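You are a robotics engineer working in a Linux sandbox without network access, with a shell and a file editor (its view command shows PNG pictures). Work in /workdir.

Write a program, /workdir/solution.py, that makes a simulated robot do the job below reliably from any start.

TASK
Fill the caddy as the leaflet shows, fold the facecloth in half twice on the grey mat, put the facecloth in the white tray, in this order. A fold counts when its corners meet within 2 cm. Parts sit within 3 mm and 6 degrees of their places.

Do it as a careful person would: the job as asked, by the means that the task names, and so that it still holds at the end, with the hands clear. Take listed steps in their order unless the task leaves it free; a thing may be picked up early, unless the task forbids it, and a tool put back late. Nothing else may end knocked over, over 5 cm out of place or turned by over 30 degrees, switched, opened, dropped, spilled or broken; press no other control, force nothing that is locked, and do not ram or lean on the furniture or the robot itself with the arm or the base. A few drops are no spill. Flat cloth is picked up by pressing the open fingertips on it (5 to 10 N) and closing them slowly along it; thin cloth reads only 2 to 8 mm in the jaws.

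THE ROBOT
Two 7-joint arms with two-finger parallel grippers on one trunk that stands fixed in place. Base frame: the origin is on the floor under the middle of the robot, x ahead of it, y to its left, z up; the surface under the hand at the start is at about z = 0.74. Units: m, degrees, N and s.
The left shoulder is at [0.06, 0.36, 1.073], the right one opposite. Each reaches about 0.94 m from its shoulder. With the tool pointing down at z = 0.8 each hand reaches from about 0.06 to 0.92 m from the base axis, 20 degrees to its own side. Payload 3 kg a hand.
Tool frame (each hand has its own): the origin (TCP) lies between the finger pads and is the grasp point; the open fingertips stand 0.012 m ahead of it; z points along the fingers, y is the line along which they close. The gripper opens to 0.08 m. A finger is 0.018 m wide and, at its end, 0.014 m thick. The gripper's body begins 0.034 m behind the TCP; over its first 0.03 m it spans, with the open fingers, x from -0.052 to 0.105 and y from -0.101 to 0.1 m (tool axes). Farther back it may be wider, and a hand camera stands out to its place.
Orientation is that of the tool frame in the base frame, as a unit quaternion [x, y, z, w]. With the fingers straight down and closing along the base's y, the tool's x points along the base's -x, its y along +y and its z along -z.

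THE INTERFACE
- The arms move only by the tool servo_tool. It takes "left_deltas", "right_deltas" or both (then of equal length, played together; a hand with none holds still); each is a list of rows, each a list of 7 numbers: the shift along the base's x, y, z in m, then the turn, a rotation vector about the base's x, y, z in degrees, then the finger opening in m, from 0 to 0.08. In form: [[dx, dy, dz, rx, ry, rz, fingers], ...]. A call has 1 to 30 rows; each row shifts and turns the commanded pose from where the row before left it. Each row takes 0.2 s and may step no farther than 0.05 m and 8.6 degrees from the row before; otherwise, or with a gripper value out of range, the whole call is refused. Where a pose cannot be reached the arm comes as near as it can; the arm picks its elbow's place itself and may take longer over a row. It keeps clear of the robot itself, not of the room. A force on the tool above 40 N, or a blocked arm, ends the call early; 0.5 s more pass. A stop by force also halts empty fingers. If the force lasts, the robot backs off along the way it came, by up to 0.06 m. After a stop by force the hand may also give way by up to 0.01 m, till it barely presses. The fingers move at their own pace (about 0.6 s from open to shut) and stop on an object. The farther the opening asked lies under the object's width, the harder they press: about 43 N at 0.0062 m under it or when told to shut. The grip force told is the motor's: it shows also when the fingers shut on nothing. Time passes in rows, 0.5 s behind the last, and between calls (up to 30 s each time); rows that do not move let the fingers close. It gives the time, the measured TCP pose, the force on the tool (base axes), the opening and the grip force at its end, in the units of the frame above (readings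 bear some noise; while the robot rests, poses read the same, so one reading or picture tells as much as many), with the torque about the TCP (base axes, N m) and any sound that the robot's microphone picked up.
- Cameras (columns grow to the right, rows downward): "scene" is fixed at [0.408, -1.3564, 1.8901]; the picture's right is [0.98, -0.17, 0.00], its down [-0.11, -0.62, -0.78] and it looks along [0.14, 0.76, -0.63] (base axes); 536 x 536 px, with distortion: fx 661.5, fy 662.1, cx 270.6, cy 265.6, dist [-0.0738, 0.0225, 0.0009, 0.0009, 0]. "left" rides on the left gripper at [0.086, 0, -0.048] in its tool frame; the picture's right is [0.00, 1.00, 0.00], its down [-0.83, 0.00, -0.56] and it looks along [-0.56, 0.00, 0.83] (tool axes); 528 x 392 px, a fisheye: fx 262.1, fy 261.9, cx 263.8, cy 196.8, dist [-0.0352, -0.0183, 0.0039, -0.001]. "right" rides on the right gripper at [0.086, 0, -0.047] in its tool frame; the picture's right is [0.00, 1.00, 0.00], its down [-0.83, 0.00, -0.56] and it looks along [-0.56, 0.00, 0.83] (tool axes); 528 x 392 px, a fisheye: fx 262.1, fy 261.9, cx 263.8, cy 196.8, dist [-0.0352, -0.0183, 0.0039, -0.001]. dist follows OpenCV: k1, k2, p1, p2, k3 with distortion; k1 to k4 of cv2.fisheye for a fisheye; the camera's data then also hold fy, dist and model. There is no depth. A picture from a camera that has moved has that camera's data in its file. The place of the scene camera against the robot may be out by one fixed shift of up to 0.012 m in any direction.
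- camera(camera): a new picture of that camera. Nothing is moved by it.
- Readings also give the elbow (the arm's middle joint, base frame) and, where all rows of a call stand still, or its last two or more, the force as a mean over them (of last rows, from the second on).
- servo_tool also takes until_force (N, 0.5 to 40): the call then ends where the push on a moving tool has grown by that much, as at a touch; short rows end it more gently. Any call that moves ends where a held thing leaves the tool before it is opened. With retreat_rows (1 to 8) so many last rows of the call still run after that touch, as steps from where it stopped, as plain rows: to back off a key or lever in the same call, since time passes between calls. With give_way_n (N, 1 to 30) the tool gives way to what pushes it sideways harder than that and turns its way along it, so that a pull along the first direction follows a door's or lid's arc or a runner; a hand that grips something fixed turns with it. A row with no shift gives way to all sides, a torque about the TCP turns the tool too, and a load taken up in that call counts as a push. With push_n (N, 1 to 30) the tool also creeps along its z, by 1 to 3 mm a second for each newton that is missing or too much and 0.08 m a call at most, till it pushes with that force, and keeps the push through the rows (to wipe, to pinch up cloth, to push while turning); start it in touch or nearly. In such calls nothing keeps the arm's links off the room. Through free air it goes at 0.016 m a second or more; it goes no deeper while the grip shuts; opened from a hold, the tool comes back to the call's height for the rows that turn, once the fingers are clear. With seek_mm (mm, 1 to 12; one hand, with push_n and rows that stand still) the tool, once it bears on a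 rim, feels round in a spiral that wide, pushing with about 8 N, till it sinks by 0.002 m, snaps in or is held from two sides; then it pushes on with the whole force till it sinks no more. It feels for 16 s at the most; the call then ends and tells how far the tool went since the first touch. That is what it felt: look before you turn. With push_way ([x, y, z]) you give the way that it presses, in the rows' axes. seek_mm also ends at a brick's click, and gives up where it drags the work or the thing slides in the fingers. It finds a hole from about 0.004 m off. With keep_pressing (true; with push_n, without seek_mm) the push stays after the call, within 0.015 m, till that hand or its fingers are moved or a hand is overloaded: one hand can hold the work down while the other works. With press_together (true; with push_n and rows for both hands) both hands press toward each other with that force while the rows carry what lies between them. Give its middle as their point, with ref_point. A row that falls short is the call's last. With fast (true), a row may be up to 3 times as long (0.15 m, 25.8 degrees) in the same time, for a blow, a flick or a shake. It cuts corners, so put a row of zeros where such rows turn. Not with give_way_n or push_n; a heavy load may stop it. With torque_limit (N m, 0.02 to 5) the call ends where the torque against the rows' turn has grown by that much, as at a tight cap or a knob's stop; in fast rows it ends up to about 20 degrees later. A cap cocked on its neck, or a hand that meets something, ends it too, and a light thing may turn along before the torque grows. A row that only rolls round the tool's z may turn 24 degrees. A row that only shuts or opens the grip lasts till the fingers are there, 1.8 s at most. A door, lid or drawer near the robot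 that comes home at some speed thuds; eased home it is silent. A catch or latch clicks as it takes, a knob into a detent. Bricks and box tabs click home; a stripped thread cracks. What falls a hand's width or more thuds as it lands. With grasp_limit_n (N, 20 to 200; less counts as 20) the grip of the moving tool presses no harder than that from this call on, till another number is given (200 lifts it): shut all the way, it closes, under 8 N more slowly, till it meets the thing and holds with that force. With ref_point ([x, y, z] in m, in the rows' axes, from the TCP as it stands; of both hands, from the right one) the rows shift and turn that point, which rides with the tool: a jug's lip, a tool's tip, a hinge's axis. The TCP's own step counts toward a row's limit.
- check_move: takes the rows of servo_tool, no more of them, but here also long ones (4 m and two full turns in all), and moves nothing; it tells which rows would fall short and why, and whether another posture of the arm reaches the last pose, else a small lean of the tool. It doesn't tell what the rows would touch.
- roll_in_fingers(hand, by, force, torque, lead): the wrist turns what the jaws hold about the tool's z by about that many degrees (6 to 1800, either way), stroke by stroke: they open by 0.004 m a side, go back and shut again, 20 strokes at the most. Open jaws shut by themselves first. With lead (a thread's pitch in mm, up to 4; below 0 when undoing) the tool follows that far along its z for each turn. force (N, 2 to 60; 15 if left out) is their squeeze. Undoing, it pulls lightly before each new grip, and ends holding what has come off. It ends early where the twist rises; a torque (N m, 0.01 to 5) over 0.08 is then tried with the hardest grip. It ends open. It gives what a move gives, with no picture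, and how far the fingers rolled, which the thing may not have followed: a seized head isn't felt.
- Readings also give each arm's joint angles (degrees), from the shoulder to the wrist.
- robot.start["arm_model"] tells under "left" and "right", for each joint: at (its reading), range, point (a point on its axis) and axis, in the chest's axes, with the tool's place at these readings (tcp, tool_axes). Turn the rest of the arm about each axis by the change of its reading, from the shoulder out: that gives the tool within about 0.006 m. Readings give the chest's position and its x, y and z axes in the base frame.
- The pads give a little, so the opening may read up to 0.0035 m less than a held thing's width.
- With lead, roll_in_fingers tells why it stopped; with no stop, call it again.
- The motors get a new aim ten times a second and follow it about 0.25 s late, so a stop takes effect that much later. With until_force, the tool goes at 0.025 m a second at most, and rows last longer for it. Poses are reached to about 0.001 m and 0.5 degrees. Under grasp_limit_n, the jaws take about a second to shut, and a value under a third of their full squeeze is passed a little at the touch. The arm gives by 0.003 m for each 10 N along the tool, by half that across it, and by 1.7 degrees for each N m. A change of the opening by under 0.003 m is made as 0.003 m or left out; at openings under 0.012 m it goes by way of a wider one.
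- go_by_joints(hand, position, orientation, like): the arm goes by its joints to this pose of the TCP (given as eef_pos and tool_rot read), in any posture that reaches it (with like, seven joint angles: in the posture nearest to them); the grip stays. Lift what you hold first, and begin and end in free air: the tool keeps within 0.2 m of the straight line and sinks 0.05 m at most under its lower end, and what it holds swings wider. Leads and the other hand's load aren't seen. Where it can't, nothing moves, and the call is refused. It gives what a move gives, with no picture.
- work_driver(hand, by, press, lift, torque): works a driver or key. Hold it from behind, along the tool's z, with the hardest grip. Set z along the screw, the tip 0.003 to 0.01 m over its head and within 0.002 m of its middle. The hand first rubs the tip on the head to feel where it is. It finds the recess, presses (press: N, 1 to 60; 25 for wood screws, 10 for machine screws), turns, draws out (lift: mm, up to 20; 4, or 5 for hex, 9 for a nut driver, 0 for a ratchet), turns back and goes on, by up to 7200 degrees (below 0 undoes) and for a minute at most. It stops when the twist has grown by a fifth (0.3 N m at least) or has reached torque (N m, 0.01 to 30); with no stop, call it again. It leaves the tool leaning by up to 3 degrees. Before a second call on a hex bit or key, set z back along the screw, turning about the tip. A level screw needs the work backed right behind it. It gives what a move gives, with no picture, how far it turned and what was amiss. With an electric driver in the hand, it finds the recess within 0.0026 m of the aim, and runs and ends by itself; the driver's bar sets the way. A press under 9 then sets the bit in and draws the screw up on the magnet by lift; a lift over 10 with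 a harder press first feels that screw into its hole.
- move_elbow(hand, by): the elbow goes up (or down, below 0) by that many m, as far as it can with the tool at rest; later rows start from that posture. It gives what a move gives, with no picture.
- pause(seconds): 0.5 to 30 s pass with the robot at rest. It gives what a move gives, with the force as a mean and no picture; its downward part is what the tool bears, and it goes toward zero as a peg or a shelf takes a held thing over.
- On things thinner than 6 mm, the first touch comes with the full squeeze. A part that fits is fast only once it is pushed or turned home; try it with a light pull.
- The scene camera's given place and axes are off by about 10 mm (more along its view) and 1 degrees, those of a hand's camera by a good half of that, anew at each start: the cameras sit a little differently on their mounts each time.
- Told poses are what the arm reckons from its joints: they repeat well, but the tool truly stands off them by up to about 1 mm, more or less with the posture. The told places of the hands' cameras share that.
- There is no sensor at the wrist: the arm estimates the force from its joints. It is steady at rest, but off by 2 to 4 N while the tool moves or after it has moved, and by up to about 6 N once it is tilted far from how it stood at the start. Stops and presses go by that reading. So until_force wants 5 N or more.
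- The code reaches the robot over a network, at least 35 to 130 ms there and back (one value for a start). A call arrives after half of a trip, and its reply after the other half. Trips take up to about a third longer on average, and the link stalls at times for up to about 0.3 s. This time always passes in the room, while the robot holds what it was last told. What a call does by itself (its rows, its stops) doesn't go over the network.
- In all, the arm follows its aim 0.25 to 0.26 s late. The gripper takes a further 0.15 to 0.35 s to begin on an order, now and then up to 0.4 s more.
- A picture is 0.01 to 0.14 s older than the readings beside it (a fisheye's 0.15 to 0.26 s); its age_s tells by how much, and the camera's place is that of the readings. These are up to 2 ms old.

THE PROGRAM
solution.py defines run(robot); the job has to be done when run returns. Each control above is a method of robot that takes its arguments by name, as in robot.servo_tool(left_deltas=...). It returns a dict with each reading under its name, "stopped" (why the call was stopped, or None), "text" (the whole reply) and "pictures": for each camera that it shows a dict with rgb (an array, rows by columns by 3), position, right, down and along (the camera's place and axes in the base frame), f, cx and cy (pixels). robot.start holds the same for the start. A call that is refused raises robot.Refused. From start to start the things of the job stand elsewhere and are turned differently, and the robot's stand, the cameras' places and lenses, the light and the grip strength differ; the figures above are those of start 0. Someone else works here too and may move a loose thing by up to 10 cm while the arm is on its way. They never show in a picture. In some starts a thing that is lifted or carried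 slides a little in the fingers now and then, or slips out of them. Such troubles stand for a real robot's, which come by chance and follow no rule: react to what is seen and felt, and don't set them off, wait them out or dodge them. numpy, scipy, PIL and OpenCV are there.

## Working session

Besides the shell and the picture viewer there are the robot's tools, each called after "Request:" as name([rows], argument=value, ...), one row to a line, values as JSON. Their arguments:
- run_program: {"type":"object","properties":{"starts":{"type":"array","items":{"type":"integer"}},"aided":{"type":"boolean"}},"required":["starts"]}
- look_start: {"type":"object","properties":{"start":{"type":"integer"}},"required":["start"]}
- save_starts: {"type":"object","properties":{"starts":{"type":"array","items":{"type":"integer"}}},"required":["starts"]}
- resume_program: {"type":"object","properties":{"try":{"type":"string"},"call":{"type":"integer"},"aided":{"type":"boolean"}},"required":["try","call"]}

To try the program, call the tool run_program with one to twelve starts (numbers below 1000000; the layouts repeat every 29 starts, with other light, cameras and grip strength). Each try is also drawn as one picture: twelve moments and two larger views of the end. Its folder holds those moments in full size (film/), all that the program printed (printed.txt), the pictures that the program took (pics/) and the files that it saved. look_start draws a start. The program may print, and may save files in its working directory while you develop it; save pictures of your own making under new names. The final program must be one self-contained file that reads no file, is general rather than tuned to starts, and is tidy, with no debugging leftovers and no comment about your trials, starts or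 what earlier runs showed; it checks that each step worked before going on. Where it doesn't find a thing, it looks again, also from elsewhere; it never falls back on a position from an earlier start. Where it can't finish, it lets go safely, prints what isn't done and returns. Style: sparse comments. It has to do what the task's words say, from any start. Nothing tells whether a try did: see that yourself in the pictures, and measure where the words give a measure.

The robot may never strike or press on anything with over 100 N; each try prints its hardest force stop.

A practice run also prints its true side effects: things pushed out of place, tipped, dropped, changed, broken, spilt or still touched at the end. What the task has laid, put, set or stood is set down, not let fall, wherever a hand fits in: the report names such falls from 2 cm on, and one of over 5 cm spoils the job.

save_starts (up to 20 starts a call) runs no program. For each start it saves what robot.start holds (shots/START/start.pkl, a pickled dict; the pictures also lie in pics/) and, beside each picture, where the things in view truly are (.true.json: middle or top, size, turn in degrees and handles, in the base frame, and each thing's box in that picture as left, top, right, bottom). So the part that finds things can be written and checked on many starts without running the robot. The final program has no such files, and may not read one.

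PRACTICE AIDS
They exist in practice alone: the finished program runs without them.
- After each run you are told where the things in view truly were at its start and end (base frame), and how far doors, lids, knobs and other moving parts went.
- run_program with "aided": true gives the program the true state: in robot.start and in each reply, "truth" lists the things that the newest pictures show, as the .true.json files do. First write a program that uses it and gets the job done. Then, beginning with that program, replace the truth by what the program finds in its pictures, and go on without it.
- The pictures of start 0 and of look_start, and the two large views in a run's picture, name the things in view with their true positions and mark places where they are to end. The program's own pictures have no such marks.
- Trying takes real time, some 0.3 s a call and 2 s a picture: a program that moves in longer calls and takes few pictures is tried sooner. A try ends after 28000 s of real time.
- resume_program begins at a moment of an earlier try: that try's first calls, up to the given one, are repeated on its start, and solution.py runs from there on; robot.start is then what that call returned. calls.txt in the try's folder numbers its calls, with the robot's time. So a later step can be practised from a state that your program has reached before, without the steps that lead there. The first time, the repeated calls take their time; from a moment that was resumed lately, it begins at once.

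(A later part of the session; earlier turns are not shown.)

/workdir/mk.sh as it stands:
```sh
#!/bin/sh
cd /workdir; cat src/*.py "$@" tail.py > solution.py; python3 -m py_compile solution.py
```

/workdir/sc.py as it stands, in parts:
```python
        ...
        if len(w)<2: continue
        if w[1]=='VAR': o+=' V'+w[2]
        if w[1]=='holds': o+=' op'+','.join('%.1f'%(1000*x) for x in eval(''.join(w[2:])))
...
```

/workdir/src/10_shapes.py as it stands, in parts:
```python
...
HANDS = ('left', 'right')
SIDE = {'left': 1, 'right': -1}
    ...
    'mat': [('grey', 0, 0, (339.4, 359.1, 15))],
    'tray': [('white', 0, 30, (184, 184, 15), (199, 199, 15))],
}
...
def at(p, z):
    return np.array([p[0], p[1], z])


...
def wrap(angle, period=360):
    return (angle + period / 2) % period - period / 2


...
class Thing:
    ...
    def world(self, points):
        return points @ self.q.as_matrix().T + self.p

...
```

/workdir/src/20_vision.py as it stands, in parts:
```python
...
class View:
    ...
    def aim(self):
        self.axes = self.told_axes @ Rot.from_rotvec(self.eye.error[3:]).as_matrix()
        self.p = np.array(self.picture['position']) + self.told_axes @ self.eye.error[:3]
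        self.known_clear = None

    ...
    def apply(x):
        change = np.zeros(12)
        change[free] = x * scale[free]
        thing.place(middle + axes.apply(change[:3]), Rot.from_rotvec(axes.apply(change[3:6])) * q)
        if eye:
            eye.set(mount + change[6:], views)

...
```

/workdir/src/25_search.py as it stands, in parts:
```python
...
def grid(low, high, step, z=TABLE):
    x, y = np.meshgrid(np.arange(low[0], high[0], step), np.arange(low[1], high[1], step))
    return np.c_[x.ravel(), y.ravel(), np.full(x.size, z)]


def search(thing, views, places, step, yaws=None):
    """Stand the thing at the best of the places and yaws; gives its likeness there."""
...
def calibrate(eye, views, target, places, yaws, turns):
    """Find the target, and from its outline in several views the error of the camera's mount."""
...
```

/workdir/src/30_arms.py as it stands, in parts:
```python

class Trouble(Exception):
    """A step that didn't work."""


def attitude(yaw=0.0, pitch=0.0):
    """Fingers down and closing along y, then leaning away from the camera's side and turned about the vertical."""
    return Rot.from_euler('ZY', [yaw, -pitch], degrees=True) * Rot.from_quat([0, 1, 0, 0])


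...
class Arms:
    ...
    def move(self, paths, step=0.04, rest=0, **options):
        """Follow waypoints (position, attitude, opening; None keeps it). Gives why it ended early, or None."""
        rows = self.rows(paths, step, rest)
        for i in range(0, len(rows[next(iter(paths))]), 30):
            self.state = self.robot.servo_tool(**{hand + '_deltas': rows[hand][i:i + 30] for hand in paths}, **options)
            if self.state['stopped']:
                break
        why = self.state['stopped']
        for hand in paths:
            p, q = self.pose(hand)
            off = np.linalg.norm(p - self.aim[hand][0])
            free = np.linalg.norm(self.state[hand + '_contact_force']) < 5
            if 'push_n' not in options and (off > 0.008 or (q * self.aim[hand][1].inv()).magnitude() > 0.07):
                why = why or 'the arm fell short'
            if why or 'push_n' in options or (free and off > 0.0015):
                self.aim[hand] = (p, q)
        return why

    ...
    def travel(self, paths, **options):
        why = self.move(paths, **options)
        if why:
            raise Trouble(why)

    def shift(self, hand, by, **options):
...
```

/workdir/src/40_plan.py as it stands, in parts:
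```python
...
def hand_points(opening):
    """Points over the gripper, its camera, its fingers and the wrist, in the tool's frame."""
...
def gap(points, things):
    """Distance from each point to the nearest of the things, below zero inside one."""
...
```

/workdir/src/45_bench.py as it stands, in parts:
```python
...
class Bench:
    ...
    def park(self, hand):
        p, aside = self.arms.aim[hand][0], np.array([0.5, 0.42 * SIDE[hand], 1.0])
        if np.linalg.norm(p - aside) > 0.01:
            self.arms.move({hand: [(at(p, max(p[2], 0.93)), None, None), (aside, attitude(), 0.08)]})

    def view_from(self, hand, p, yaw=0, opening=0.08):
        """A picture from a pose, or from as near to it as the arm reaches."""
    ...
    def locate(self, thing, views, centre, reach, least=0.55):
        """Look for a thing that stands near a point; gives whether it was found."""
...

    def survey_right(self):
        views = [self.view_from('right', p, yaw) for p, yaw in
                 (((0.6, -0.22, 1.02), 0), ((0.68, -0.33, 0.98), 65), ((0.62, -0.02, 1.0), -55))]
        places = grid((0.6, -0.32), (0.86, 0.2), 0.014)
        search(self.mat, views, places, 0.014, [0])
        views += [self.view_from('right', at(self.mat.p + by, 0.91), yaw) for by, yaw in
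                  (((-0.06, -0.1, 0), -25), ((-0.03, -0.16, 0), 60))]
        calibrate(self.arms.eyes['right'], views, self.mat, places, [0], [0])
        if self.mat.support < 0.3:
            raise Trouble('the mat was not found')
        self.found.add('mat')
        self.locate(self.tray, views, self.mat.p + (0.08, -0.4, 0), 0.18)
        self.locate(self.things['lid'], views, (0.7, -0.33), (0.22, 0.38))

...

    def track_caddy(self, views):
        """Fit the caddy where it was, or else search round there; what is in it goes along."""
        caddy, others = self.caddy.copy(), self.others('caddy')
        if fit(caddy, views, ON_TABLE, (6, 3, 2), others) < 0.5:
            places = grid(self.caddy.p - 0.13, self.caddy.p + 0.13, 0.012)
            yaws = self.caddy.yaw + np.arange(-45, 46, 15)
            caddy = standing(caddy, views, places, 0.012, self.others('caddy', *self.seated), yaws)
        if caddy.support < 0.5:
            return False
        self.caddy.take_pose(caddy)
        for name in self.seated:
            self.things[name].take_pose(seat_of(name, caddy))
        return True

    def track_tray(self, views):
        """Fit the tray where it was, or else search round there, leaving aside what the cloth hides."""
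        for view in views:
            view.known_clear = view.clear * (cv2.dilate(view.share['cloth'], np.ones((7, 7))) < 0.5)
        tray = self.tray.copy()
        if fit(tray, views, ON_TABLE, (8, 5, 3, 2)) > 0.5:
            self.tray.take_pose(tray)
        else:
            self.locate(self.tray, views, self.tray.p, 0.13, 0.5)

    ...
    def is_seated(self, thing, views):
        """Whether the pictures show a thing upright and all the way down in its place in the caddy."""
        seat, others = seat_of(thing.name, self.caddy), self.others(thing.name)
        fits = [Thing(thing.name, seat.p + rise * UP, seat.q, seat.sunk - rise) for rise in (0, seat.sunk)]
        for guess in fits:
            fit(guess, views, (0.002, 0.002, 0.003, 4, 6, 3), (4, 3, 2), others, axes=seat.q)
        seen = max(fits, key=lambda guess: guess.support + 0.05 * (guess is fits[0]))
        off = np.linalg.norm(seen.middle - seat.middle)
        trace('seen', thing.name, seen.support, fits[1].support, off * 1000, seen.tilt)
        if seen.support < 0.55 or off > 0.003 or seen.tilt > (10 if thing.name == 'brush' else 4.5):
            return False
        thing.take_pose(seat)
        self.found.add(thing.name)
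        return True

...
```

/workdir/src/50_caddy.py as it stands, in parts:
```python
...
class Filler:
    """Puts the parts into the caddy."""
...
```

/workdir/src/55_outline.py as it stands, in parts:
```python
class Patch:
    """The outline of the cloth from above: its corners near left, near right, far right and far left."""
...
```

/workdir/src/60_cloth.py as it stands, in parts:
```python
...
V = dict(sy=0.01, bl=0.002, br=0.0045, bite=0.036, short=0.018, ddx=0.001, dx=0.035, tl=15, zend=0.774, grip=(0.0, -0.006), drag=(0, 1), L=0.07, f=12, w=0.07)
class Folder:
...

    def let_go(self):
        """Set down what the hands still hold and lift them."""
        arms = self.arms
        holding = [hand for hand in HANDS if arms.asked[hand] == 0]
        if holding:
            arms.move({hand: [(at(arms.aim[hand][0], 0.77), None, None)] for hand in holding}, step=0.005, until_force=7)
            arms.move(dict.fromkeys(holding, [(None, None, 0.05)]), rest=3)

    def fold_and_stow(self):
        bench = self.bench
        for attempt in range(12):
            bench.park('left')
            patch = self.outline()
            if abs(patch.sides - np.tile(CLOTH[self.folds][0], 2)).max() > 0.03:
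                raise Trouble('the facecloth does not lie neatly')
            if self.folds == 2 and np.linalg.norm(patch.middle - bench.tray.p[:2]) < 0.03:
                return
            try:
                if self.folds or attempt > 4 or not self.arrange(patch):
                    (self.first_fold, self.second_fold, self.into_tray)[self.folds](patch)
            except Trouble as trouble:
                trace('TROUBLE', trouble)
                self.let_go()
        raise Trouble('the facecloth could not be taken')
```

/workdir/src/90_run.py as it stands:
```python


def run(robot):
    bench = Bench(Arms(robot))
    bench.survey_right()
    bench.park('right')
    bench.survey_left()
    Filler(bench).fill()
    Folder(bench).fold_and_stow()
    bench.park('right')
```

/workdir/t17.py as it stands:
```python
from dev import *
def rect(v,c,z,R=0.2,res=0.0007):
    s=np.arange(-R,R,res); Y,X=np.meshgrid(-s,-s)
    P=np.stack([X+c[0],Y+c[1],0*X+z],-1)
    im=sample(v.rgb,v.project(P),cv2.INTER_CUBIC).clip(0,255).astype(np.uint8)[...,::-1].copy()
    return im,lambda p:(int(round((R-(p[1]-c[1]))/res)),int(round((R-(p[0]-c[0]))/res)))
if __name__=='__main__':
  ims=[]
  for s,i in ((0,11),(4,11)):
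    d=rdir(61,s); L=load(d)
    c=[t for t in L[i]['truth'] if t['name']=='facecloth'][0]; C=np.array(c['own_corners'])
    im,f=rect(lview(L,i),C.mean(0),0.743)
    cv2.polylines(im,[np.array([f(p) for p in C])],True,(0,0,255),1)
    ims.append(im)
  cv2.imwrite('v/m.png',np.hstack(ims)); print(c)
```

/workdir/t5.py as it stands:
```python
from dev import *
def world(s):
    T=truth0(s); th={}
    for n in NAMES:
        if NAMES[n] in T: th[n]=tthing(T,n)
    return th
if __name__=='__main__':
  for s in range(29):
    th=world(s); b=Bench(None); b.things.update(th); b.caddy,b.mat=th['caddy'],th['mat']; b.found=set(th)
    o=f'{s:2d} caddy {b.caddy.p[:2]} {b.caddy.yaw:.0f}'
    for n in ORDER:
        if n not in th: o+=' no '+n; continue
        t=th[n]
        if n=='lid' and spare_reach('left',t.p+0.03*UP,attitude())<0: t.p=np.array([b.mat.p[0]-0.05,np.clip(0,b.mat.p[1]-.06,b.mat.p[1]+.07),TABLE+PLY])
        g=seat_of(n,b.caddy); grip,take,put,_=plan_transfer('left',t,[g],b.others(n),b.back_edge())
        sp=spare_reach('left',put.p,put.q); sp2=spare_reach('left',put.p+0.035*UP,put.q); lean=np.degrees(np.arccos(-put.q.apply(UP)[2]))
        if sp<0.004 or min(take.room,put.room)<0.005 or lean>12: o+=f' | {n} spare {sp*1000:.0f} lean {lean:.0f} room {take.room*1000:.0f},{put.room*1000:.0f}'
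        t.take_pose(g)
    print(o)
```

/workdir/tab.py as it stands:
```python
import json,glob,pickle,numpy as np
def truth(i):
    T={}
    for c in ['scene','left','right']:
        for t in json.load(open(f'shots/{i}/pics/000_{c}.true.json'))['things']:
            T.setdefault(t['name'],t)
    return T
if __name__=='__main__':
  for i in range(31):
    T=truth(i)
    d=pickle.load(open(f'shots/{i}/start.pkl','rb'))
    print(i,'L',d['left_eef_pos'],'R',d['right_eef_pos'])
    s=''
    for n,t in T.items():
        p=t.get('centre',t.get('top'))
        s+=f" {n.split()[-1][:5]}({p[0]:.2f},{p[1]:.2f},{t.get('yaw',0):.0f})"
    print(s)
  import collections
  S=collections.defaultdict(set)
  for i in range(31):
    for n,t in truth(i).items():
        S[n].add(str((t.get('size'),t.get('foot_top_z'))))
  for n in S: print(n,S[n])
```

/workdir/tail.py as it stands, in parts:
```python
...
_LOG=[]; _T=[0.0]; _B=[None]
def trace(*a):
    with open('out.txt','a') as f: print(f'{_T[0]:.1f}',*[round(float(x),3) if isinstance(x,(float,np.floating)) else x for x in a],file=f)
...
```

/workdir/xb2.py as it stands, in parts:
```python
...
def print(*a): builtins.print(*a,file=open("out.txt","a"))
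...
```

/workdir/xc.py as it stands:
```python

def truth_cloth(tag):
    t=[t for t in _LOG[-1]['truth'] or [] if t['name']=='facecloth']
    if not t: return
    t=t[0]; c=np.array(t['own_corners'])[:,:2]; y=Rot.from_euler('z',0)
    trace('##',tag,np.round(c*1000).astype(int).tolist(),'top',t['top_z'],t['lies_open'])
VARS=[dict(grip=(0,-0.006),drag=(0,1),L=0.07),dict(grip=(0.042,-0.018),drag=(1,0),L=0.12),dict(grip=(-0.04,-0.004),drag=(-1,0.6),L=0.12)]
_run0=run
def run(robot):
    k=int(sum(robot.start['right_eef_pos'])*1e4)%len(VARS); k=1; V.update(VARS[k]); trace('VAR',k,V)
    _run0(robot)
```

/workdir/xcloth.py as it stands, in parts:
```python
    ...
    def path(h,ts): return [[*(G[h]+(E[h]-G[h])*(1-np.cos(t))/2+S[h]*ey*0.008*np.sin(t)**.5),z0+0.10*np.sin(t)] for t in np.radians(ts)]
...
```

```bash
cd /workdir; python3 - <<'E'
import re
def sub(f,a,b,n=1):
    s=open(f).read(); assert s.count(a)>=1,(f,a); open(f,'w').write(s.replace(a,b) if n==0 else s.replace(a,b,n))
sub('src/10_shapes.py',"[('white', 0, 30, (184, 184, 15), (199, 199, 15))]","[('white', 0, 28, (197, 197, 12), (200, 200, 12))]")
sub('src/45_bench.py',"off > 0.003 or","off > 0.004 or")
s=open('src/45_bench.py').read()
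a=s.index("    def survey_right(self):"); b=s.index("    def track_caddy")
s=s[:a]+'''    def survey(self):
        """Find everything, from other places too if the first pictures lack the mat, the tray or the caddy."""
        for look, wanted in ((self.survey_right, {'mat', 'tray'}), (self.survey_left, {'caddy'})):
            for offset in np.array([(0, 0, 0), (0.03, -0.08, 0.03), (-0.03, 0.08, -0.03)]):
                if not wanted <= self.found:
                    look(offset)
            if not wanted <= self.found:
                raise Trouble(f'the {min(wanted - self.found)} was not found')
            self.park('right')

    def survey_right(self, offset):
        views = [self.view_from('right', p + offset, yaw) for p, yaw in
                 (((0.6, -0.22, 1.02), 0), ((0.68, -0.33, 0.98), 65), ((0.62, -0.02, 1.0), -55))]
        places = grid((0.6, -0.32), (0.86, 0.2), 0.014)
        search(self.mat, views, places, 0.014, [0])
        views += [self.view_from('right', at(self.mat.p + by, 0.91), yaw) for by, yaw in
                  (((-0.06, -0.1, 0), -25), ((-0.03, -0.16, 0), 60))]
        calibrate(self.arms.eyes['right'], views, self.mat, places, [0], [0])
        if self.mat.support > 0.3:
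            self.found.add('mat')
            self.locate(self.tray, views, self.mat.p + (0.08, -0.4, 0), 0.18, 0.4)
            self.locate(self.things['lid'], views, (0.7, -0.33), (0.22, 0.38))

    def survey_left(self, offset):
        views = [self.view_from('left', p + offset, yaw) for p, yaw in
                 (((0.68, 0.5, 1.0), -65), ((0.58, 0.34, 1.02), 0), ((0.68, 0.24, 1.0), 65))]
        places = grid((0.58, 0.0), (0.95, 0.62), 0.014)
        search(self.caddy, views, places, 0.014)
        views += [self.view_from('left', at(self.caddy.p + (-0.03, -0.01 * side, 0), 0.89), 65 * side)
                  for side in (1, 0, -1)]
        calibrate(self.arms.eyes['left'], views, self.caddy, places, None, [0, 180])
        if self.caddy.support > 0.6:
            self.found.add('caddy')
            for name in ('bottle', 'block', 'bowl', 'dropper', 'brush', 'tub', 'jar'):
                self.locate(self.things[name], views[:3], (0.7, 0.35), (0.2, 0.4))

'''+s[b:]
s=s.replace("self.locate(self.tray, views, self.tray.p, 0.13, 0.5)","self.locate(self.tray, views, self.tray.p, 0.13, 0.4)")
open('src/45_bench.py','w').write(s)
sub('src/90_run.py','''    bench.survey_right()
    bench.park('right')
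    bench.survey_left()
''','''    bench.survey()
''')
sub('src/30_arms.py','''                why = why or 'the arm fell short'
''','''                trace('short', hand, (p - self.aim[hand][0]) * 1000, np.degrees((q * self.aim[hand][1].inv()).magnitude()), why)
                why = why or SHORT
''')
sub('src/30_arms.py','''class Trouble(Exception):''','''SHORT = 'the arm fell short'


class Trouble(Exception):''')
sub('src/30_arms.py','''        why = self.move(paths, **options)
        if why:
            raise Trouble(why)
''','''        """Follow waypoints to their end, making up for a near miss; raises if that fails."""
        why = self.move(paths, **options)
        if why == SHORT:
            why = self.move({hand: path[-1:] for hand, path in paths.items()}, **options)
        if why:
            raise Trouble(why)
''')
s=open('src/60_cloth.py').read()
a=s.index("    def let_go(self):"); b=s.index("    def fold_and_stow")
s=s[:a]+'''    def let_go(self):
        """Lay down what the hands still hold, in the tray or on the mat."""
        arms, bench = self.arms, self.bench
        holding = [hand for hand in HANDS if arms.asked[hand] == 0]
        for hand in holding:
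            p = arms.aim[hand][0]
            if np.linalg.norm((p - bench.tray.p)[:2]) > 0.06 and abs(p - bench.mat.p)[:2].max() > 0.17:
                arms.move({hand: [(at(p, 0.96), None, None), (at(bench.mat.p, 0.96), attitude(), None)]}, step=0.02)
        if holding:
            arms.move({hand: [(at(arms.aim[hand][0], 0.77), None, None)] for hand in holding}, step=0.005, until_force=7)
            arms.move(dict.fromkeys(holding, [(None, None, 0.05)]), rest=3)

'''+s[b:]
open('src/60_cloth.py','w').write(s)
E
cat > t32.py <<'E'
from t5 import *
def room(p,q,op,things): return gap(q.apply(hand_points(op))+p,things).min()*1000
for s in range(29):
    th=world(s); T=truth0(s); m=th['mat'].p
    things=[t for n,t in th.items() if n!='mat']
    C=np.array(T['facecloth']['own_corners']); c=C[:,:2]; P=Patch(c)
    rl=room(at(P.ends['left']-P.left*0.018,0.755),attitude(P.yaw+90),0.055,things); rr=room(at(P.ends['right']+P.left*0.018,0.755),attitude(P.yaw-90),0.055,things)
    o=[]
    for sy in (0.01,-0.02):
        o.append(min(min(room(at(m[:2]+(0.137*k-0.15,sy+SIDE[h]*0.13),0.772+0.1195*k),attitude(90*SIDE[h]),0.0,things) for h in HANDS) for k in (0,.3,.6)))
        o.append(room(at(m[:2]+(-0.05,sy+0.135),0.752),attitude(),0.042,things))
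    print(f'{s:2d} mat {m[:2]} room {rl:.0f} {rr:.0f}',np.round(o).astype(int), 'tray',th['tray'].p[:2],round(wrap(th['tray'].yaw,90)))
E
python3 t32.py
```

```text
 0 mat [ 0.69 -0.06] room 37 35 [35 -1 51  0] tray [ 0.74 -0.39] 0
 1 mat [ 0.69 -0.06] room 58 26 [46 -5 56 -5] tray [ 0.7  -0.37] 0
 2 mat [ 0.69 -0.01] room 12 44 [43 -3 61 -1] tray [ 0.72 -0.34] 2
 3 mat [ 0.69 -0.11] room 32 66 [37 -6 54 15] tray [ 0.82 -0.44] 11
 4 mat [ 0.74 -0.06] room 41 60 [39 -5 65 -5] tray [ 0.89 -0.38] 30
 5 mat [0.69 0.04] room 32 80 [47 -4 47 26] tray [ 0.77 -0.32] 22
 6 mat [ 0.69 -0.06] room 36 25 [47 -5 43  0] tray [ 0.76 -0.36] -2
 7 mat [ 0.69 -0.16] room 74 23 [ 79  -5 101  25] tray [ 0.84 -0.49] -16
 8 mat [0.74 0.04] room 3 45 [ 20 -14  40  -4] tray [ 0.82 -0.29] -17
 9 mat [ 0.69 -0.06] room 28 22 [40 -5 60 11] tray [ 0.74 -0.36] 16
10 mat [ 0.69 -0.06] room 30 40 [26 -5 49 -5] tray [ 0.76 -0.41] -7
11 mat [0.69 0.04] room 34 49 [52 -5 38 -5] tray [ 0.81 -0.29] -34
12 mat [ 0.69 -0.06] room 48 40 [20 -8 30 -7] tray [ 0.78 -0.42] 6
13 mat [ 0.69 -0.06] room 52 -3 [41 22 39 25] tray [ 0.71 -0.35] -10
14 mat [ 0.69 -0.16] room 52 35 [ 48 -14  74  -8] tray [ 0.83 -0.5 ] -6
15 mat [ 0.69 -0.06] room 2 59 [51 -5 72  2] tray [ 0.8  -0.42] -13
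16 mat [ 0.69 -0.06] room 30 40 [44 10 64 22] tray [ 0.79 -0.38] 18
17 mat [ 0.74 -0.01] room 18 25 [ 21 -14  46  -5] tray [ 0.86 -0.31] -5
18 mat [ 0.69 -0.16] room 18 25 [33 -5 43 -5] tray [ 0.73 -0.46] -7
19 mat [ 0.69 -0.16] room 25 39 [45 -2 62 18] tray [ 0.79 -0.47] -12
20 mat [0.74 0.04] room 33 54 [ 9 -8 28 -5] tray [ 0.79 -0.31] -3
21 mat [ 0.69 -0.01] room 13 37 [34 -5 42 -5] tray [ 0.74 -0.3 ] 1
22 mat [ 0.69 -0.06] room 13 36 [24 -5 25 -5] tray [ 0.83 -0.38] -37
23 mat [0.69 0.04] room 49 25 [  2  -8  31 -10] tray [ 0.81 -0.29] -28
24 mat [ 0.69 -0.11] room 48 22 [49 -2 40 22] tray [ 0.71 -0.4 ] 0
25 mat [ 0.69 -0.11] room 36 44 [19  4 27 34] tray [ 0.73 -0.43] 13
26 mat [ 0.69 -0.01] room 21 93 [50 -5 65 -5] tray [ 0.82 -0.36] 19
27 mat [0.69 0.04] room 31 27 [25 -5 46 16] tray [ 0.82 -0.25] 1
28 mat [ 0.69 -0.06] room 2 71 [47 -2 31 22] tray [ 0.79 -0.41] 25
```

```bash
cd /workdir; cat > mkx.py <<'E'
# usage: mk(plan, full) ; plan: {layout: dict of V overrides}
from tab import truth as truth0
import os
def mk(plan, full=False, base={}, extra=''):
    tab={tuple(truth0(s%29)['tray']['top'][:2]):v for s,v in plan.items()}
    src='''

def truth_cloth(tag):
    t=[t for t in _LOG[-1]['truth'] or [] if t['name']=='facecloth']
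    if not t: return
    t=t[0]; c=np.array(t['own_corners'])[:,:2]
    trace('##',tag,np.round(c*1000).astype(int).tolist(),'top',t['top_z'],t['lies_open'])
TAB=%r
_run0=run
def run(robot):
    V.update(%r)
    t=[t for t in robot.start.get('truth') or [] if t['name']=='tray']
    v=min(TAB.items(),key=lambda kv:np.hypot(*np.subtract(kv[0],t[0]['top'][:2])))[1] if t and TAB else {}
    V.update(v); trace('VAR',str(v).replace(' ','').replace("'",''))
    if not %r: Filler.fill=lambda s: None
    _run0(robot)
'''%(tab,base,full)+extra
    open('xc.py','w').write(src); os.system('./mk.sh xc.py')
C=dict(grip=(0,-0.006),drag=(0,1),L=0.07); F=dict(grip=(0.042,-0.018),drag=(1,0),L=0.12); N=dict(grip=(-0.04,-0.004),drag=(-1,0.6),L=0.12)
E
python3 - <<'E'
from mkx import *
from tab import truth as t0
print(len({tuple(t0(s)['tray']['top'][:2]) for s in range(29)}))
A=dict(bite=.036,short=.048); B=dict(bite=.032,short=.042)
mk({3:{**A,**C},5:{**A,**F},7:{**A,**N},9:{**B,**C},16:{**B,**F},19:{**B,**N},24:{**A,**C,'br':.001},25:{**A,**F,'br':.001},27:{**A,**N,'br':.001}},base=dict(sy=-0.02))
E
sed -i "s/o+=' V'+w\[2\]/o+=' '+re.sub(r'drag:\\\\(.*?\\\\),L:[0-9.]*','',w[2]).replace('0.','.')/" sc.py; grep -n VAR sc.py
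```

```text
29
8:        if w[1]=='VAR': o+=' '+re.sub(r'drag:\(.*?\),L:[0-9.]*','',w[2]).replace('0.','.')
```

Request:
run_program(starts=[61,63,65,67,74,77,82,83,85], aided=true)

```text
start 61: the program ran to its end; ended at 166 s after 76 calls; force stops 0; side effects: none; picture: runs/064_start61/film.png
truly, at the start (base frame, m): manicure caddy middle [0.776, 0.211, 0.752], turned -96.0 degrees; hand mist bottle middle [0.568, 0.383, 0.783], turned 156.0 degrees; cotton pad jar middle [0.571, 0.227, 0.765], turned 38.0 degrees; buffer block middle [0.747, 0.382, 0.782], turned 96.0 degrees; hand balm tub middle [0.645, 0.261, 0.766], turned 168.0 degrees; finger bowl middle [0.561, 0.314, 0.757], turned -100.0 degrees; cuticle oil dropper middle [0.657, 0.135, 0.775], turned 173.0 degrees; scrubbing brush middle [0.562, 0.109, 0.752], turned -53.0 degrees; wooden jar lid middle [0.581, -0.396, 0.753], turned -5.0 degrees; facecloth middle [0.739, -0.105, 0.743], its own corners [[0.591, 0.05, 0.743], [0.594, -0.252, 0.743], [0.878, -0.254, 0.743], [0.874, 0.047, 0.744]], 100% lying open; grey mat top [0.695, -0.11, 0.74], turned -90.0 degrees; tray top [0.822, -0.437, 0.744], turned -79.0 degrees
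truly, at the end (base frame, m): manicure caddy middle [0.776, 0.211, 0.752], turned -96.0 degrees; hand mist bottle middle [0.568, 0.383, 0.783], turned 156.0 degrees; cotton pad jar middle [0.571, 0.227, 0.765], turned 38.0 degrees; buffer block middle [0.747, 0.382, 0.782], turned 96.0 degrees; hand balm tub middle [0.645, 0.261, 0.766], turned 168.0 degrees; finger bowl middle [0.561, 0.314, 0.757], turned -100.0 degrees; cuticle oil dropper middle [0.657, 0.135, 0.775], turned 173.0 degrees; scrubbing brush middle [0.562, 0.109, 0.752], turned -53.0 degrees; wooden jar lid middle [0.581, -0.396, 0.753], turned -5.0 degrees; facecloth middle [0.829, -0.46, 0.765], its own corners [[0.899, -0.49, 0.764], [0.894, -0.494, 0.747], [0.909, -0.492, 0.748], [0.906, -0.505, 0.756]], 19% lying open; grey mat top [0.695, -0.11, 0.74], turned -90.0 degrees; tray top [0.822, -0.437, 0.744], turned -79.0 degrees; white tray middle [0.822, -0.437, 0.755], turned -79.0 degrees
the facecloth does not lie neatly')
<run_path>.Trouble: the facecloth does not lie neatly

start 63: the program ran to its end; ended at 179 s after 78 calls; force stops 0; side effects: none; picture: runs/064_start63/film.png
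truly, at the start (base frame, m): manicure caddy middle [0.818, 0.366, 0.752], turned -85.0 degrees; hand mist bottle middle [0.643, 0.298, 0.783], turned 116.0 degrees; cotton pad jar middle [0.635, 0.431, 0.765], turned -77.0 degrees; buffer block middle [0.594, 0.527, 0.782], turned -106.0 degrees; hand balm tub middle [0.557, 0.369, 0.766], turned -144.0 degrees; finger bowl middle [0.58, 0.612, 0.757], turned 117.0 degrees; cuticle oil dropper middle [0.561, 0.285, 0.775], turned 55.0 degrees; scrubbing brush middle [0.808, 0.573, 0.752], turned -81.0 degrees; wooden jar lid middle [0.584, -0.189, 0.753], turned -175.0 degrees; facecloth middle [0.741, 0.045, 0.743], its own corners [[0.599, 0.205, 0.743], [0.59, -0.096, 0.743], [0.873, -0.11, 0.743], [0.882, 0.191, 0.744]], 100% lying open; grey mat top [0.695, 0.04, 0.74], turned -90.0 degrees; tray top [0.77, -0.32, 0.744], turned -68.0 degrees; white tray middle [0.77, -0.32, 0.755], turned -68.0 degrees
truly, at the end (base frame, m): manicure caddy middle [0.818, 0.366, 0.752], turned -85.0 degrees; hand mist bottle middle [0.643, 0.298, 0.783], turned 116.0 degrees; cotton pad jar middle [0.635, 0.431, 0.765], turned -77.0 degrees; buffer block middle [0.594, 0.527, 0.782], turned -106.0 degrees; hand balm tub middle [0.557, 0.369, 0.766], turned -144.0 degrees; finger bowl middle [0.58, 0.612, 0.757], turned 117.0 degrees; cuticle oil dropper middle [0.561, 0.285, 0.775], turned 55.0 degrees; scrubbing brush middle [0.808, 0.573, 0.752], turned -81.0 degrees; wooden jar lid middle [0.584, -0.189, 0.753], turned -175.0 degrees; facecloth middle [0.767, -0.319, 0.763], its own corners [[0.843, -0.288, 0.776], [0.852, -0.356, 0.747], [0.864, -0.355, 0.752], [0.844, -0.309, 0.787]], 28% lying open; grey mat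 top [0.695, 0.04, 0.74], turned -90.0 degrees; tray top [0.77, -0.32, 0.744], turned -68.0 degrees; white tray middle [0.77, -0.32, 0.755], turned -68.0 degrees
the facecloth does not lie neatly')
<run_path>.Trouble: the facecloth does not lie neatly

start 65: the program ran to its end; ended at 347 s after 176 calls; force stops 0; side effects: none; picture: runs/064_start65/film.png
truly, at the start (base frame, m): manicure caddy middle [0.803, 0.163, 0.752], turned 81.0 degrees; hand mist bottle middle [0.731, 0.386, 0.783], turned -117.0 degrees; cotton pad jar middle [0.666, 0.211, 0.765], turned 91.0 degrees; buffer block middle [0.659, 0.341, 0.782], turned -15.0 degrees; hand balm tub middle [0.634, 0.101, 0.766], turned 119.0 degrees; finger bowl middle [0.569, 0.308, 0.757], turned 112.0 degrees; cuticle oil dropper middle [0.639, 0.275, 0.775], turned -141.0 degrees; scrubbing brush middle [0.569, 0.164, 0.752], turned -78.0 degrees; wooden jar lid middle [0.664, -0.465, 0.753], turned 122.0 degrees; facecloth middle [0.719, -0.202, 0.743], its own corners [[0.572, -0.046, 0.743], [0.573, -0.347, 0.743], [0.856, -0.352, 0.743], [0.856, -0.051, 0.744]], 100% lying open; grey mat top [0.695, -0.16, 0.74], turned -90.0 degrees; tray top [0.84, -0.488, 0.744], turned -106.0 degrees; white tray middle [0.84, -0.488, 0.755], turned -106.0 degrees
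truly, at the end (base frame, m): manicure caddy middle [0.803, 0.163, 0.752], turned 81.0 degrees; hand mist bottle middle [0.731, 0.386, 0.783], turned -117.0 degrees; cotton pad jar middle [0.666, 0.211, 0.765], turned 91.0 degrees; buffer block middle [0.659, 0.341, 0.782], turned -15.0 degrees; hand balm tub middle [0.634, 0.101, 0.766], turned 119.0 degrees; finger bowl middle [0.569, 0.308, 0.757], turned 112.0 degrees; cuticle oil dropper middle [0.639, 0.275, 0.775], turned -141.0 degrees; scrubbing brush middle [0.569, 0.164, 0.752], turned -78.0 degrees; wooden jar lid middle [0.664, -0.465, 0.753], turned 122.0 degrees; facecloth middle [0.598, -0.186, 0.754], its own corners [[0.651, -0.25, 0.76], [0.665, -0.254, 0.744], [0.675, -0.256, 0.749], [0.638, -0.261, 0.755]], 28% lying open; grey mat top [0.695, -0.16, 0.74], turned -90.0 degrees; tray top [0.84, -0.488, 0.744], turned -106.0 degrees; white tray middle [0.84, -0.488, 0.755], turned -106.0 degrees
('the facecloth could not be taken')
<run_path>.Trouble: the facecloth could not be taken

start 67: the program ran to its end; ended at 172 s after 78 calls; force stops 0; side effects: none; picture: runs/064_start67/film.png
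truly, at the start (base frame, m): manicure caddy middle [0.823, 0.326, 0.752], turned 90.0 degrees; hand mist bottle middle [0.581, 0.398, 0.783], turned 177.0 degrees; cotton pad jar middle [0.674, 0.418, 0.765], turned -111.0 degrees; buffer block middle [0.714, 0.274, 0.782], turned 125.0 degrees; hand balm tub middle [0.787, 0.144, 0.766], turned -58.0 degrees; finger bowl middle [0.676, 0.145, 0.757], turned 105.0 degrees; cuticle oil dropper middle [0.591, 0.186, 0.775], turned -161.0 degrees; scrubbing brush middle [0.592, 0.309, 0.752], turned 111.0 degrees; wooden jar lid middle [0.555, -0.436, 0.753], turned -141.0 degrees; facecloth middle [0.734, -0.079, 0.743], its own corners [[0.598, 0.086, 0.743], [0.578, -0.214, 0.743], [0.861, -0.238, 0.743], [0.88, 0.062, 0.744]], 100% lying open; grey mat top [0.695, -0.06, 0.74], turned -90.0 degrees; tray top [0.739, -0.363, 0.744], turned -74.0 degrees; white tray middle [0.739, -0.363, 0.755], turned -74.0 degrees
truly, at the end (base frame, m): manicure caddy middle [0.823, 0.326, 0.752], turned 90.0 degrees; hand mist bottle middle [0.581, 0.398, 0.783], turned 177.0 degrees; cotton pad jar middle [0.674, 0.418, 0.765], turned -111.0 degrees; buffer block middle [0.714, 0.274, 0.782], turned 125.0 degrees; hand balm tub middle [0.787, 0.144, 0.766], turned -58.0 degrees; finger bowl middle [0.676, 0.145, 0.757], turned 105.0 degrees; cuticle oil dropper middle [0.591, 0.186, 0.775], turned -161.0 degrees; scrubbing brush middle [0.592, 0.309, 0.752], turned 111.0 degrees; wooden jar lid middle [0.555, -0.436, 0.753], turned -141.0 degrees; facecloth middle [0.745, -0.372, 0.769], its own corners [[0.803, -0.39, 0.789], [0.813, -0.397, 0.753], [0.824, -0.391, 0.76], [0.816, -0.406, 0.764]], 21% lying open;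 grey mat top [0.695, -0.06, 0.74], turned -90.0 degrees; tray top [0.739, -0.363, 0.744], turned -74.0 degrees; white tray middle [0.739, -0.363, 0.755], turned -74.0 degrees
the facecloth does not lie neatly')
<run_path>.Trouble: the facecloth does not lie neatly

start 74: the program ran to its end; ended at 141 s after 64 calls; force stops 0; side effects: mc towel is still touched; picture: runs/064_start74/film.png
truly, at the start (base frame, m): manicure caddy middle [0.752, 0.221, 0.752], turned 92.0 degrees; hand mist bottle middle [0.841, 0.385, 0.783], turned 78.0 degrees; cotton pad jar middle [0.812, 0.491, 0.765], turned -120.0 degrees; buffer block middle [0.749, 0.4, 0.782], turned 4.0 degrees; hand balm tub middle [0.564, 0.354, 0.766], turned 49.0 degrees; finger bowl middle [0.578, 0.503, 0.757], turned -29.0 degrees; cuticle oil dropper middle [0.62, 0.294, 0.775], turned -128.0 degrees; scrubbing brush middle [0.598, 0.151, 0.752], turned 126.0 degrees; wooden jar lid middle [0.593, -0.416, 0.753], turned -78.0 degrees; facecloth middle [0.707, -0.082, 0.743], its own corners [[0.543, 0.056, 0.743], [0.579, -0.243, 0.743], [0.861, -0.215, 0.743], [0.826, 0.083, 0.744]], 100% lying open; grey mat top [0.695, -0.06, 0.74], turned -90.0 degrees; tray top [0.788, -0.383, 0.744], turned -72.0 degrees
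truly, at the end (base frame, m): manicure caddy middle [0.752, 0.221, 0.752], turned 92.0 degrees; hand mist bottle middle [0.841, 0.385, 0.783], turned 78.0 degrees; cotton pad jar middle [0.812, 0.491, 0.765], turned -120.0 degrees; buffer block middle [0.749, 0.4, 0.782], turned 4.0 degrees; hand balm tub middle [0.564, 0.354, 0.766], turned 49.0 degrees; finger bowl middle [0.578, 0.503, 0.757], turned -29.0 degrees; cuticle oil dropper middle [0.62, 0.294, 0.775], turned -128.0 degrees; scrubbing brush middle [0.598, 0.151, 0.752], turned 126.0 degrees; wooden jar lid middle [0.593, -0.416, 0.753], turned -78.0 degrees; facecloth middle [0.489, -0.16, 0.932], its own corners [[0.542, -0.178, 0.95], [0.54, -0.177, 0.925], [0.55, -0.184, 0.926], [0.545, -0.191, 0.932]], 15% lying open; grey mat top [0.695, -0.06, 0.74], turned -90.0 degrees; tray top [0.788, -0.383, 0.744], turned -72.0 degrees; white tray middle [0.788, -0.383, 0.755], turned -72.0 degrees
solution.py:1421: RuntimeWarning: invalid value encountered in arccos
  trace('way', [(round(yaw_of('right', q)), round(np.degrees(np.arccos(-q.apply(UP)[2])))) for _, q, _ in way[::5]])
~^^^^^^^^^^^^^^^^^^^^^^^^^^^^^^^^^^^^^^^^
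ValueError: cannot convert float NaN to integer

start 77: the program ran to its end; ended at 167 s after 72 calls; force stops 0; side effects: none; picture: runs/064_start77/film.png
truly, at the start (base frame, m): manicure caddy middle [0.801, 0.151, 0.752], turned -94.0 degrees; hand mist bottle middle [0.829, 0.358, 0.783], turned 142.0 degrees; cotton pad jar middle [0.59, 0.208, 0.765], turned -98.0 degrees; buffer block middle [0.675, 0.191, 0.782], turned -67.0 degrees; hand balm tub middle [0.643, 0.285, 0.766], turned -86.0 degrees; finger bowl middle [0.515, 0.296, 0.757], turned 120.0 degrees; cuticle oil dropper middle [0.714, 0.328, 0.775], turned 121.0 degrees; scrubbing brush middle [0.621, 0.051, 0.752], turned -73.0 degrees; wooden jar lid middle [0.615, -0.397, 0.753], turned 50.0 degrees; facecloth middle [0.713, -0.152, 0.743], its own corners [[0.592, 0.024, 0.743], [0.547, -0.273, 0.743], [0.826, -0.321, 0.743], [0.87, -0.023, 0.744]], 100% lying open; grey mat top [0.695, -0.16, 0.74], turned -90.0 degrees; tray top [0.792, -0.474, 0.744], turned -102.0 degrees; white tray middle [0.792, -0.474, 0.755], turned -102.0 degrees
truly, at the end (base frame, m): manicure caddy middle [0.801, 0.151, 0.752], turned -94.0 degrees; hand mist bottle middle [0.829, 0.358, 0.783], turned 142.0 degrees; cotton pad jar middle [0.59, 0.208, 0.765], turned -98.0 degrees; buffer block middle [0.675, 0.191, 0.782], turned -67.0 degrees; hand balm tub middle [0.643, 0.285, 0.766], turned -86.0 degrees; finger bowl middle [0.515, 0.296, 0.757], turned 120.0 degrees; cuticle oil dropper middle [0.714, 0.328, 0.775], turned 121.0 degrees; scrubbing brush middle [0.621, 0.051, 0.752], turned -72.0 degrees; wooden jar lid middle [0.615, -0.397, 0.753], turned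 50.0 degrees; facecloth middle [0.787, -0.483, 0.761], its own corners [[0.835, -0.545, 0.772], [0.826, -0.558, 0.747], [0.838, -0.566, 0.75], [0.833, -0.57, 0.758]], 25% lying open; grey mat top [0.695, -0.16, 0.74], turned -90.0 degrees; tray top [0.792, -0.474, 0.744], turned -102.0 degrees; white tray middle [0.792, -0.474, 0.755], turned -102.0 degrees
the facecloth does not lie neatly')
<run_path>.Trouble: the facecloth does not lie neatly

start 82: the program ran to its end; ended at 172 s after 74 calls; force stops 0; side effects: none; picture: runs/064_start82/film.png
truly, at the start (base frame, m): manicure caddy middle [0.789, 0.262, 0.752], turned -85.0 degrees; hand mist bottle middle [0.596, 0.359, 0.783], turned -112.0 degrees; cotton pad jar middle [0.663, 0.27, 0.765], turned -13.0 degrees; buffer block middle [0.675, 0.187, 0.782], turned -11.0 degrees; hand balm tub middle [0.564, 0.215, 0.766], turned -46.0 degrees; finger bowl middle [0.746, 0.45, 0.757], turned -36.0 degrees; cuticle oil dropper middle [0.542, 0.35, 0.775], turned -130.0 degrees; scrubbing brush middle [0.635, 0.107, 0.752], turned 130.0 degrees; wooden jar lid middle [0.54, -0.427, 0.753], turned -79.0 degrees; facecloth middle [0.716, -0.131, 0.743], its own corners [[0.558, 0.013, 0.743], [0.581, -0.287, 0.743], [0.864, -0.271, 0.743], [0.841, 0.029, 0.744]], 100% lying open; grey mat top [0.695, -0.11, 0.74], turned -90.0 degrees; tray top [0.709, -0.396, 0.744], turned -90.0 degrees; white tray middle [0.709, -0.396, 0.755], turned -90.0 degrees
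truly, at the end (base frame, m): manicure caddy middle [0.789, 0.262, 0.752], turned -85.0 degrees; hand mist bottle middle [0.596, 0.359, 0.783], turned -112.0 degrees; cotton pad jar middle [0.663, 0.27, 0.765], turned -13.0 degrees; buffer block middle [0.675, 0.187, 0.782], turned -11.0 degrees; hand balm tub middle [0.564, 0.215, 0.766], turned -46.0 degrees; finger bowl middle [0.746, 0.45, 0.757], turned -36.0 degrees; cuticle oil dropper middle [0.542, 0.35, 0.775], turned -130.0 degrees; scrubbing brush middle [0.635, 0.107, 0.752], turned 130.0 degrees; wooden jar lid middle [0.54, -0.427, 0.753], turned -79.0 degrees; facecloth middle [0.713, -0.403, 0.767], its own corners [[0.775, -0.442, 0.765], [0.771, -0.451, 0.747], [0.784, -0.445, 0.748], [0.776, -0.46, 0.754]], 20% lying open; grey mat top [0.695, -0.11, 0.74], turned -90.0 degrees; tray top [0.709, -0.396, 0.744], turned -90.0 degrees; white tray middle [0.709, -0.396, 0.755], turned -90.0 degrees
the facecloth does not lie neatly')
<run_path>.Trouble: the facecloth does not lie neatly

start 83: the program ran to its end; ended at 175 s after 75 calls; force stops 0; side effects: none; picture: runs/064_start83/film.png
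truly, at the start (base frame, m): manicure caddy middle [0.776, 0.332, 0.752], turned -97.0 degrees; hand mist bottle middle [0.64, 0.391, 0.783], turned 154.0 degrees; cotton pad jar middle [0.832, 0.083, 0.765], turned 73.0 degrees; buffer block middle [0.632, 0.154, 0.782], turned 178.0 degrees; hand balm tub middle [0.56, 0.09, 0.766], turned -67.0 degrees; finger bowl middle [0.567, 0.406, 0.757], turned 118.0 degrees; cuticle oil dropper middle [0.582, 0.29, 0.775], turned 141.0 degrees; scrubbing brush middle [0.586, 0.219, 0.752], turned -179.0 degrees; wooden jar lid middle [0.539, -0.348, 0.753], turned -177.0 degrees; facecloth middle [0.675, -0.118, 0.743], its own corners [[0.522, 0.032, 0.743], [0.535, -0.269, 0.743], [0.819, -0.262, 0.743], [0.805, 0.038, 0.744]], 100% lying open; grey mat top [0.695, -0.11, 0.74], turned -90.0 degrees; tray top [0.731, -0.43, 0.744], turned -77.0 degrees; white tray middle [0.731, -0.43, 0.755], turned -77.0 degrees
truly, at the end (base frame, m): manicure caddy middle [0.776, 0.332, 0.752], turned -97.0 degrees; hand mist bottle middle [0.64, 0.391, 0.783], turned 154.0 degrees; cotton pad jar middle [0.832, 0.083, 0.765], turned 73.0 degrees; buffer block middle [0.632, 0.154, 0.782], turned 178.0 degrees; hand balm tub middle [0.56, 0.09, 0.766], turned -67.0 degrees; finger bowl middle [0.567, 0.406, 0.757], turned 118.0 degrees; cuticle oil dropper middle [0.582, 0.29, 0.775], turned 141.0 degrees; scrubbing brush middle [0.586, 0.219, 0.752], turned -179.0 degrees; wooden jar lid middle [0.539, -0.348, 0.753], turned -177.0 degrees; facecloth middle [0.729, -0.432, 0.757], its own corners [[0.807, -0.475, 0.764], [0.799, -0.484, 0.747], [0.818, -0.478, 0.747], [0.814, -0.486, 0.757]], 28% lying open; grey mat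 top [0.695, -0.11, 0.74], turned -90.0 degrees; tray top [0.731, -0.43, 0.744], turned -77.0 degrees; white tray middle [0.731, -0.43, 0.755], turned -77.0 degrees

start 85: the program ran to its end; ended at 343 s after 179 calls; force stops 0; side effects: none; picture: runs/064_start85/film.png
truly, at the start (base frame, m): manicure caddy middle [0.8, 0.335, 0.752], turned 77.0 degrees; hand mist bottle middle [0.633, 0.629, 0.783], turned 39.0 degrees; cotton pad jar middle [0.61, 0.367, 0.765], turned -2.0 degrees; buffer block middle [0.525, 0.371, 0.782], turned -5.0 degrees; hand balm tub middle [0.646, 0.292, 0.766], turned -33.0 degrees; finger bowl middle [0.565, 0.448, 0.757], turned -94.0 degrees; cuticle oil dropper middle [0.561, 0.595, 0.775], turned 171.0 degrees; scrubbing brush middle [0.563, 0.251, 0.752], turned 105.0 degrees; wooden jar lid middle [0.563, -0.192, 0.753], turned -153.0 degrees; facecloth middle [0.696, 0.039, 0.743], its own corners [[0.542, 0.189, 0.743], [0.556, -0.112, 0.743], [0.84, -0.106, 0.743], [0.826, 0.195, 0.744]], 100% lying open; grey mat top [0.695, 0.04, 0.74], turned -90.0 degrees; tray top [0.816, -0.249, 0.744], turned -89.0 degrees; white tray middle [0.816, -0.249, 0.755], turned -89.0 degrees
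truly, at the end (base frame, m): manicure caddy middle [0.8, 0.335, 0.752], turned 77.0 degrees; hand mist bottle middle [0.633, 0.629, 0.783], turned 39.0 degrees; cotton pad jar middle [0.61, 0.367, 0.765], turned -2.0 degrees; hand balm tub middle [0.646, 0.292, 0.766], turned -33.0 degrees; finger bowl middle [0.565, 0.448, 0.757], turned -94.0 degrees; cuticle oil dropper middle [0.561, 0.595, 0.775], turned 171.0 degrees; scrubbing brush middle [0.563, 0.251, 0.752], turned 105.0 degrees; wooden jar lid middle [0.563, -0.192, 0.753], turned -153.0 degrees; facecloth middle [0.625, 0.018, 0.752], its own corners [[0.677, -0.025, 0.762], [0.652, -0.094, 0.745], [0.664, -0.097, 0.749], [0.662, -0.048, 0.755]], 33% lying open; grey mat top [0.695, 0.04, 0.74], turned -90.0 degrees; tray top [0.816, -0.249, 0.744], turned -89.0 degrees; white tray middle [0.816, -0.249, 0.755], turned -89.0 degrees; manicure leaflet middle [1.031, 0.063, 0.873], turned -90.0 degrees
('the facecloth could not be taken')
<run_path>.Trouble: the facecloth could not be taken
```

```bash
cd /workdir; python3 sc.py 64 | cut -c1-330; grep -h ' short ' runs/064_*/out.txt | head; cat t21.py
```

```text
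064:61 {bite:.036,short:.048,grip:(0,-.006),} op6.7,7.0 |1 L2,-3 R13,-3 op8.1 |2 c0(3,-2) c2(14,-3) c3(7,-17) MAX 18 top 781 op21.1 [(11,3),(11,0)] |2 c0(5,4) c2(15,2) c3(12,-11) MAX 17 top 802 !!<run_path>.Trouble: the facecloth does not lie neatly
064:63 {bite:.036,short:.048,grip:(.042,-.018),} op4.6,4.6 |1 L3,-3 R9,-3 op6.8 |2 c0(6,68) c2(9,-3) c3(-3,47) MAX 71 top 791 op12.5 [(22,0),(22,0)] |2 c0(42,54) c2(9,-8) c3(28,39) MAX 70 top 806 !!<run_path>.Trouble: the facecloth does not lie neatly
064:65 {bite:.036,short:.048,grip:(-.04,-.004),} op5.9,4.3 |1 L3,-4 R13,-4 op6.9 |2 c0(3,2) c2(14,-3) c3(3,-14) MAX 16 top 788 op6.9 !!150.2 TROUBLE not all layers of the facecloth were caught |2 c0(-1,3) c2(14,-2) c3(0,-12) MAX 17 top 785 op7.9 !!174.7 TROUBLE not all layers of the facecloth were caught |2 c0(-6,2) c2(15,-1) c3
064:67 {bite:.032,short:.042,grip:(0,-.006),} op6.1,7.4 |1 L1,-3 R12,-3 op6.5 |2 c0(-7,21) c2(11,-1) c3(3,-7) MAX 30 top 789 op23.8 [(16,0),(16,0)] |2 c0(-10,7) c2(11,6) c3(3,-9) MAX 21 top 813 !!<run_path>.Trouble: the facecloth does not lie neatly
064:74 {bite:.032,short:.042,grip:(.042,-.018),} op6.6,6.6 |1 L3,-3 R12,-3 op6.6 |2 c0(0,16) c2(12,-3) c3(6,-8) MAX 25 top 787 op20.3 !!ValueError: cannot convert float NaN to integer
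064:77 {bite:.032,short:.042,grip:(-.04,-.004),} op6.3,6.6 |1 L3,-3 R13,-3 op6.3 |2 c0(-3,12) c2(13,-2) c3(7,-12) MAX 26 top 785 op18.9 [(-11,9),(-11,0)] |2 c0(9,13) c2(12,-8) c3(7,-12) MAX 25 top 788 !!<run_path>.Trouble: the facecloth does not lie neatly
064:82 {bite:.036,short:.048,grip:(0,-.006),,br:.001} op6.1,6.3 |1 L5,-3 R13,-3 op7.6 |2 c0(0,-4) c2(13,-1) c3(3,-19) MAX 21 top 79 op20.5 [(0,0),(0,0)] |2 c0(4,9) c2(13,6) c3(5,-9) MAX 18 top 807 !!<run_path>.Trouble: the facecloth does not lie neatly
064:83 {bite:.036,short:.048,grip:(.042,-.018),,br:.001} op6.1,6.5 |1 L6,-3 R15,-3 op7.5 |2 c0(3,1) c2(15,-2) c3(7,-13) MAX 15 top 79 op17.0 [(14,0),(14,0)] |2 c0(8,9) c2(19,6) c3(15,-2) MAX 20 top 782
064:85 {bite:.036,short:.048,grip:(-.04,-.004),,br:.001} op7.3,7.0 |1 L3,-2 R15,-2 op7.8 |2 c0(4,67) c2(14,-2) c3(0,45) MAX 70 top 791 op9.5 !!161.8 TROUBLE not all layers of the facecloth were caught |2 c0(4,66) c2(14,-3) c3(-5,44) MAX 70 top 783 op8.1 !!181.2 TROUBLE not all layers of the facecloth were caught |2 c0(5,67) c2(1
119.0 short left [-0.8 83.  89.1] 5.715 None
119.7 short left [-0.  83.4 88.8] 5.835 None
123.3 short left [-0.4  0.8 22.8] 0.0 None
149.2 short right [-3.3 -2.  -8.1] 0.617 None
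115.2 short right [1.4 4.1 7.1] 0.517 None
114.4 short right [1.4 4.3 7.4] 0.604 None
116.3 short right [-1.3 -3.6 -7.4] 0.436 None
116.1 short right [0.2 4.4 7.3] 0.441 None
118.1 short right [-1.7 -4.6 -7.2] 0.458 None
127.7 short left [-2.  79.2 89.4] 5.492 None
from t17 import *
def tc(l): return np.array([t for t in l['truth'] if t['name']=='facecloth'][0]['own_corners'])
def show(items,R=0.19,res=0.001,cols=3):
    ims=[]
    for r,s,i in items:
        L=load(rdir(r,s)); C=tc(L[i]); t=[t for t in L[i]['truth'] if t['name']=='facecloth'][0]
        im,f=rect(lview(L,i),t['centre'],0.747,R=R,res=res)
        im=np.clip(im*1.3,0,255).astype(np.uint8)
        for k,p in enumerate(C): cv2.circle(im,f(p),2,[(0,0,255),(0,255,0),(255,0,0),(0,255,255)][k],-1)
        cv2.putText(im,f'{r}:{s}:{i}',(3,12),0,0.45,(255,255,255)); ims.append(im)
    while len(ims)%cols: ims.append(0*ims[0])
    cv2.imwrite('v/m.png',np.vstack([np.hstack(ims[i:i+cols]) for i in range(0,len(ims),cols)]))
if __name__=='__main__':
    a=[tuple(map(int,x.split(':'))) for x in sys.argv[3:]]; show(a,float(sys.argv[1]),float(sys.argv[2]),min(len(a),3))
```

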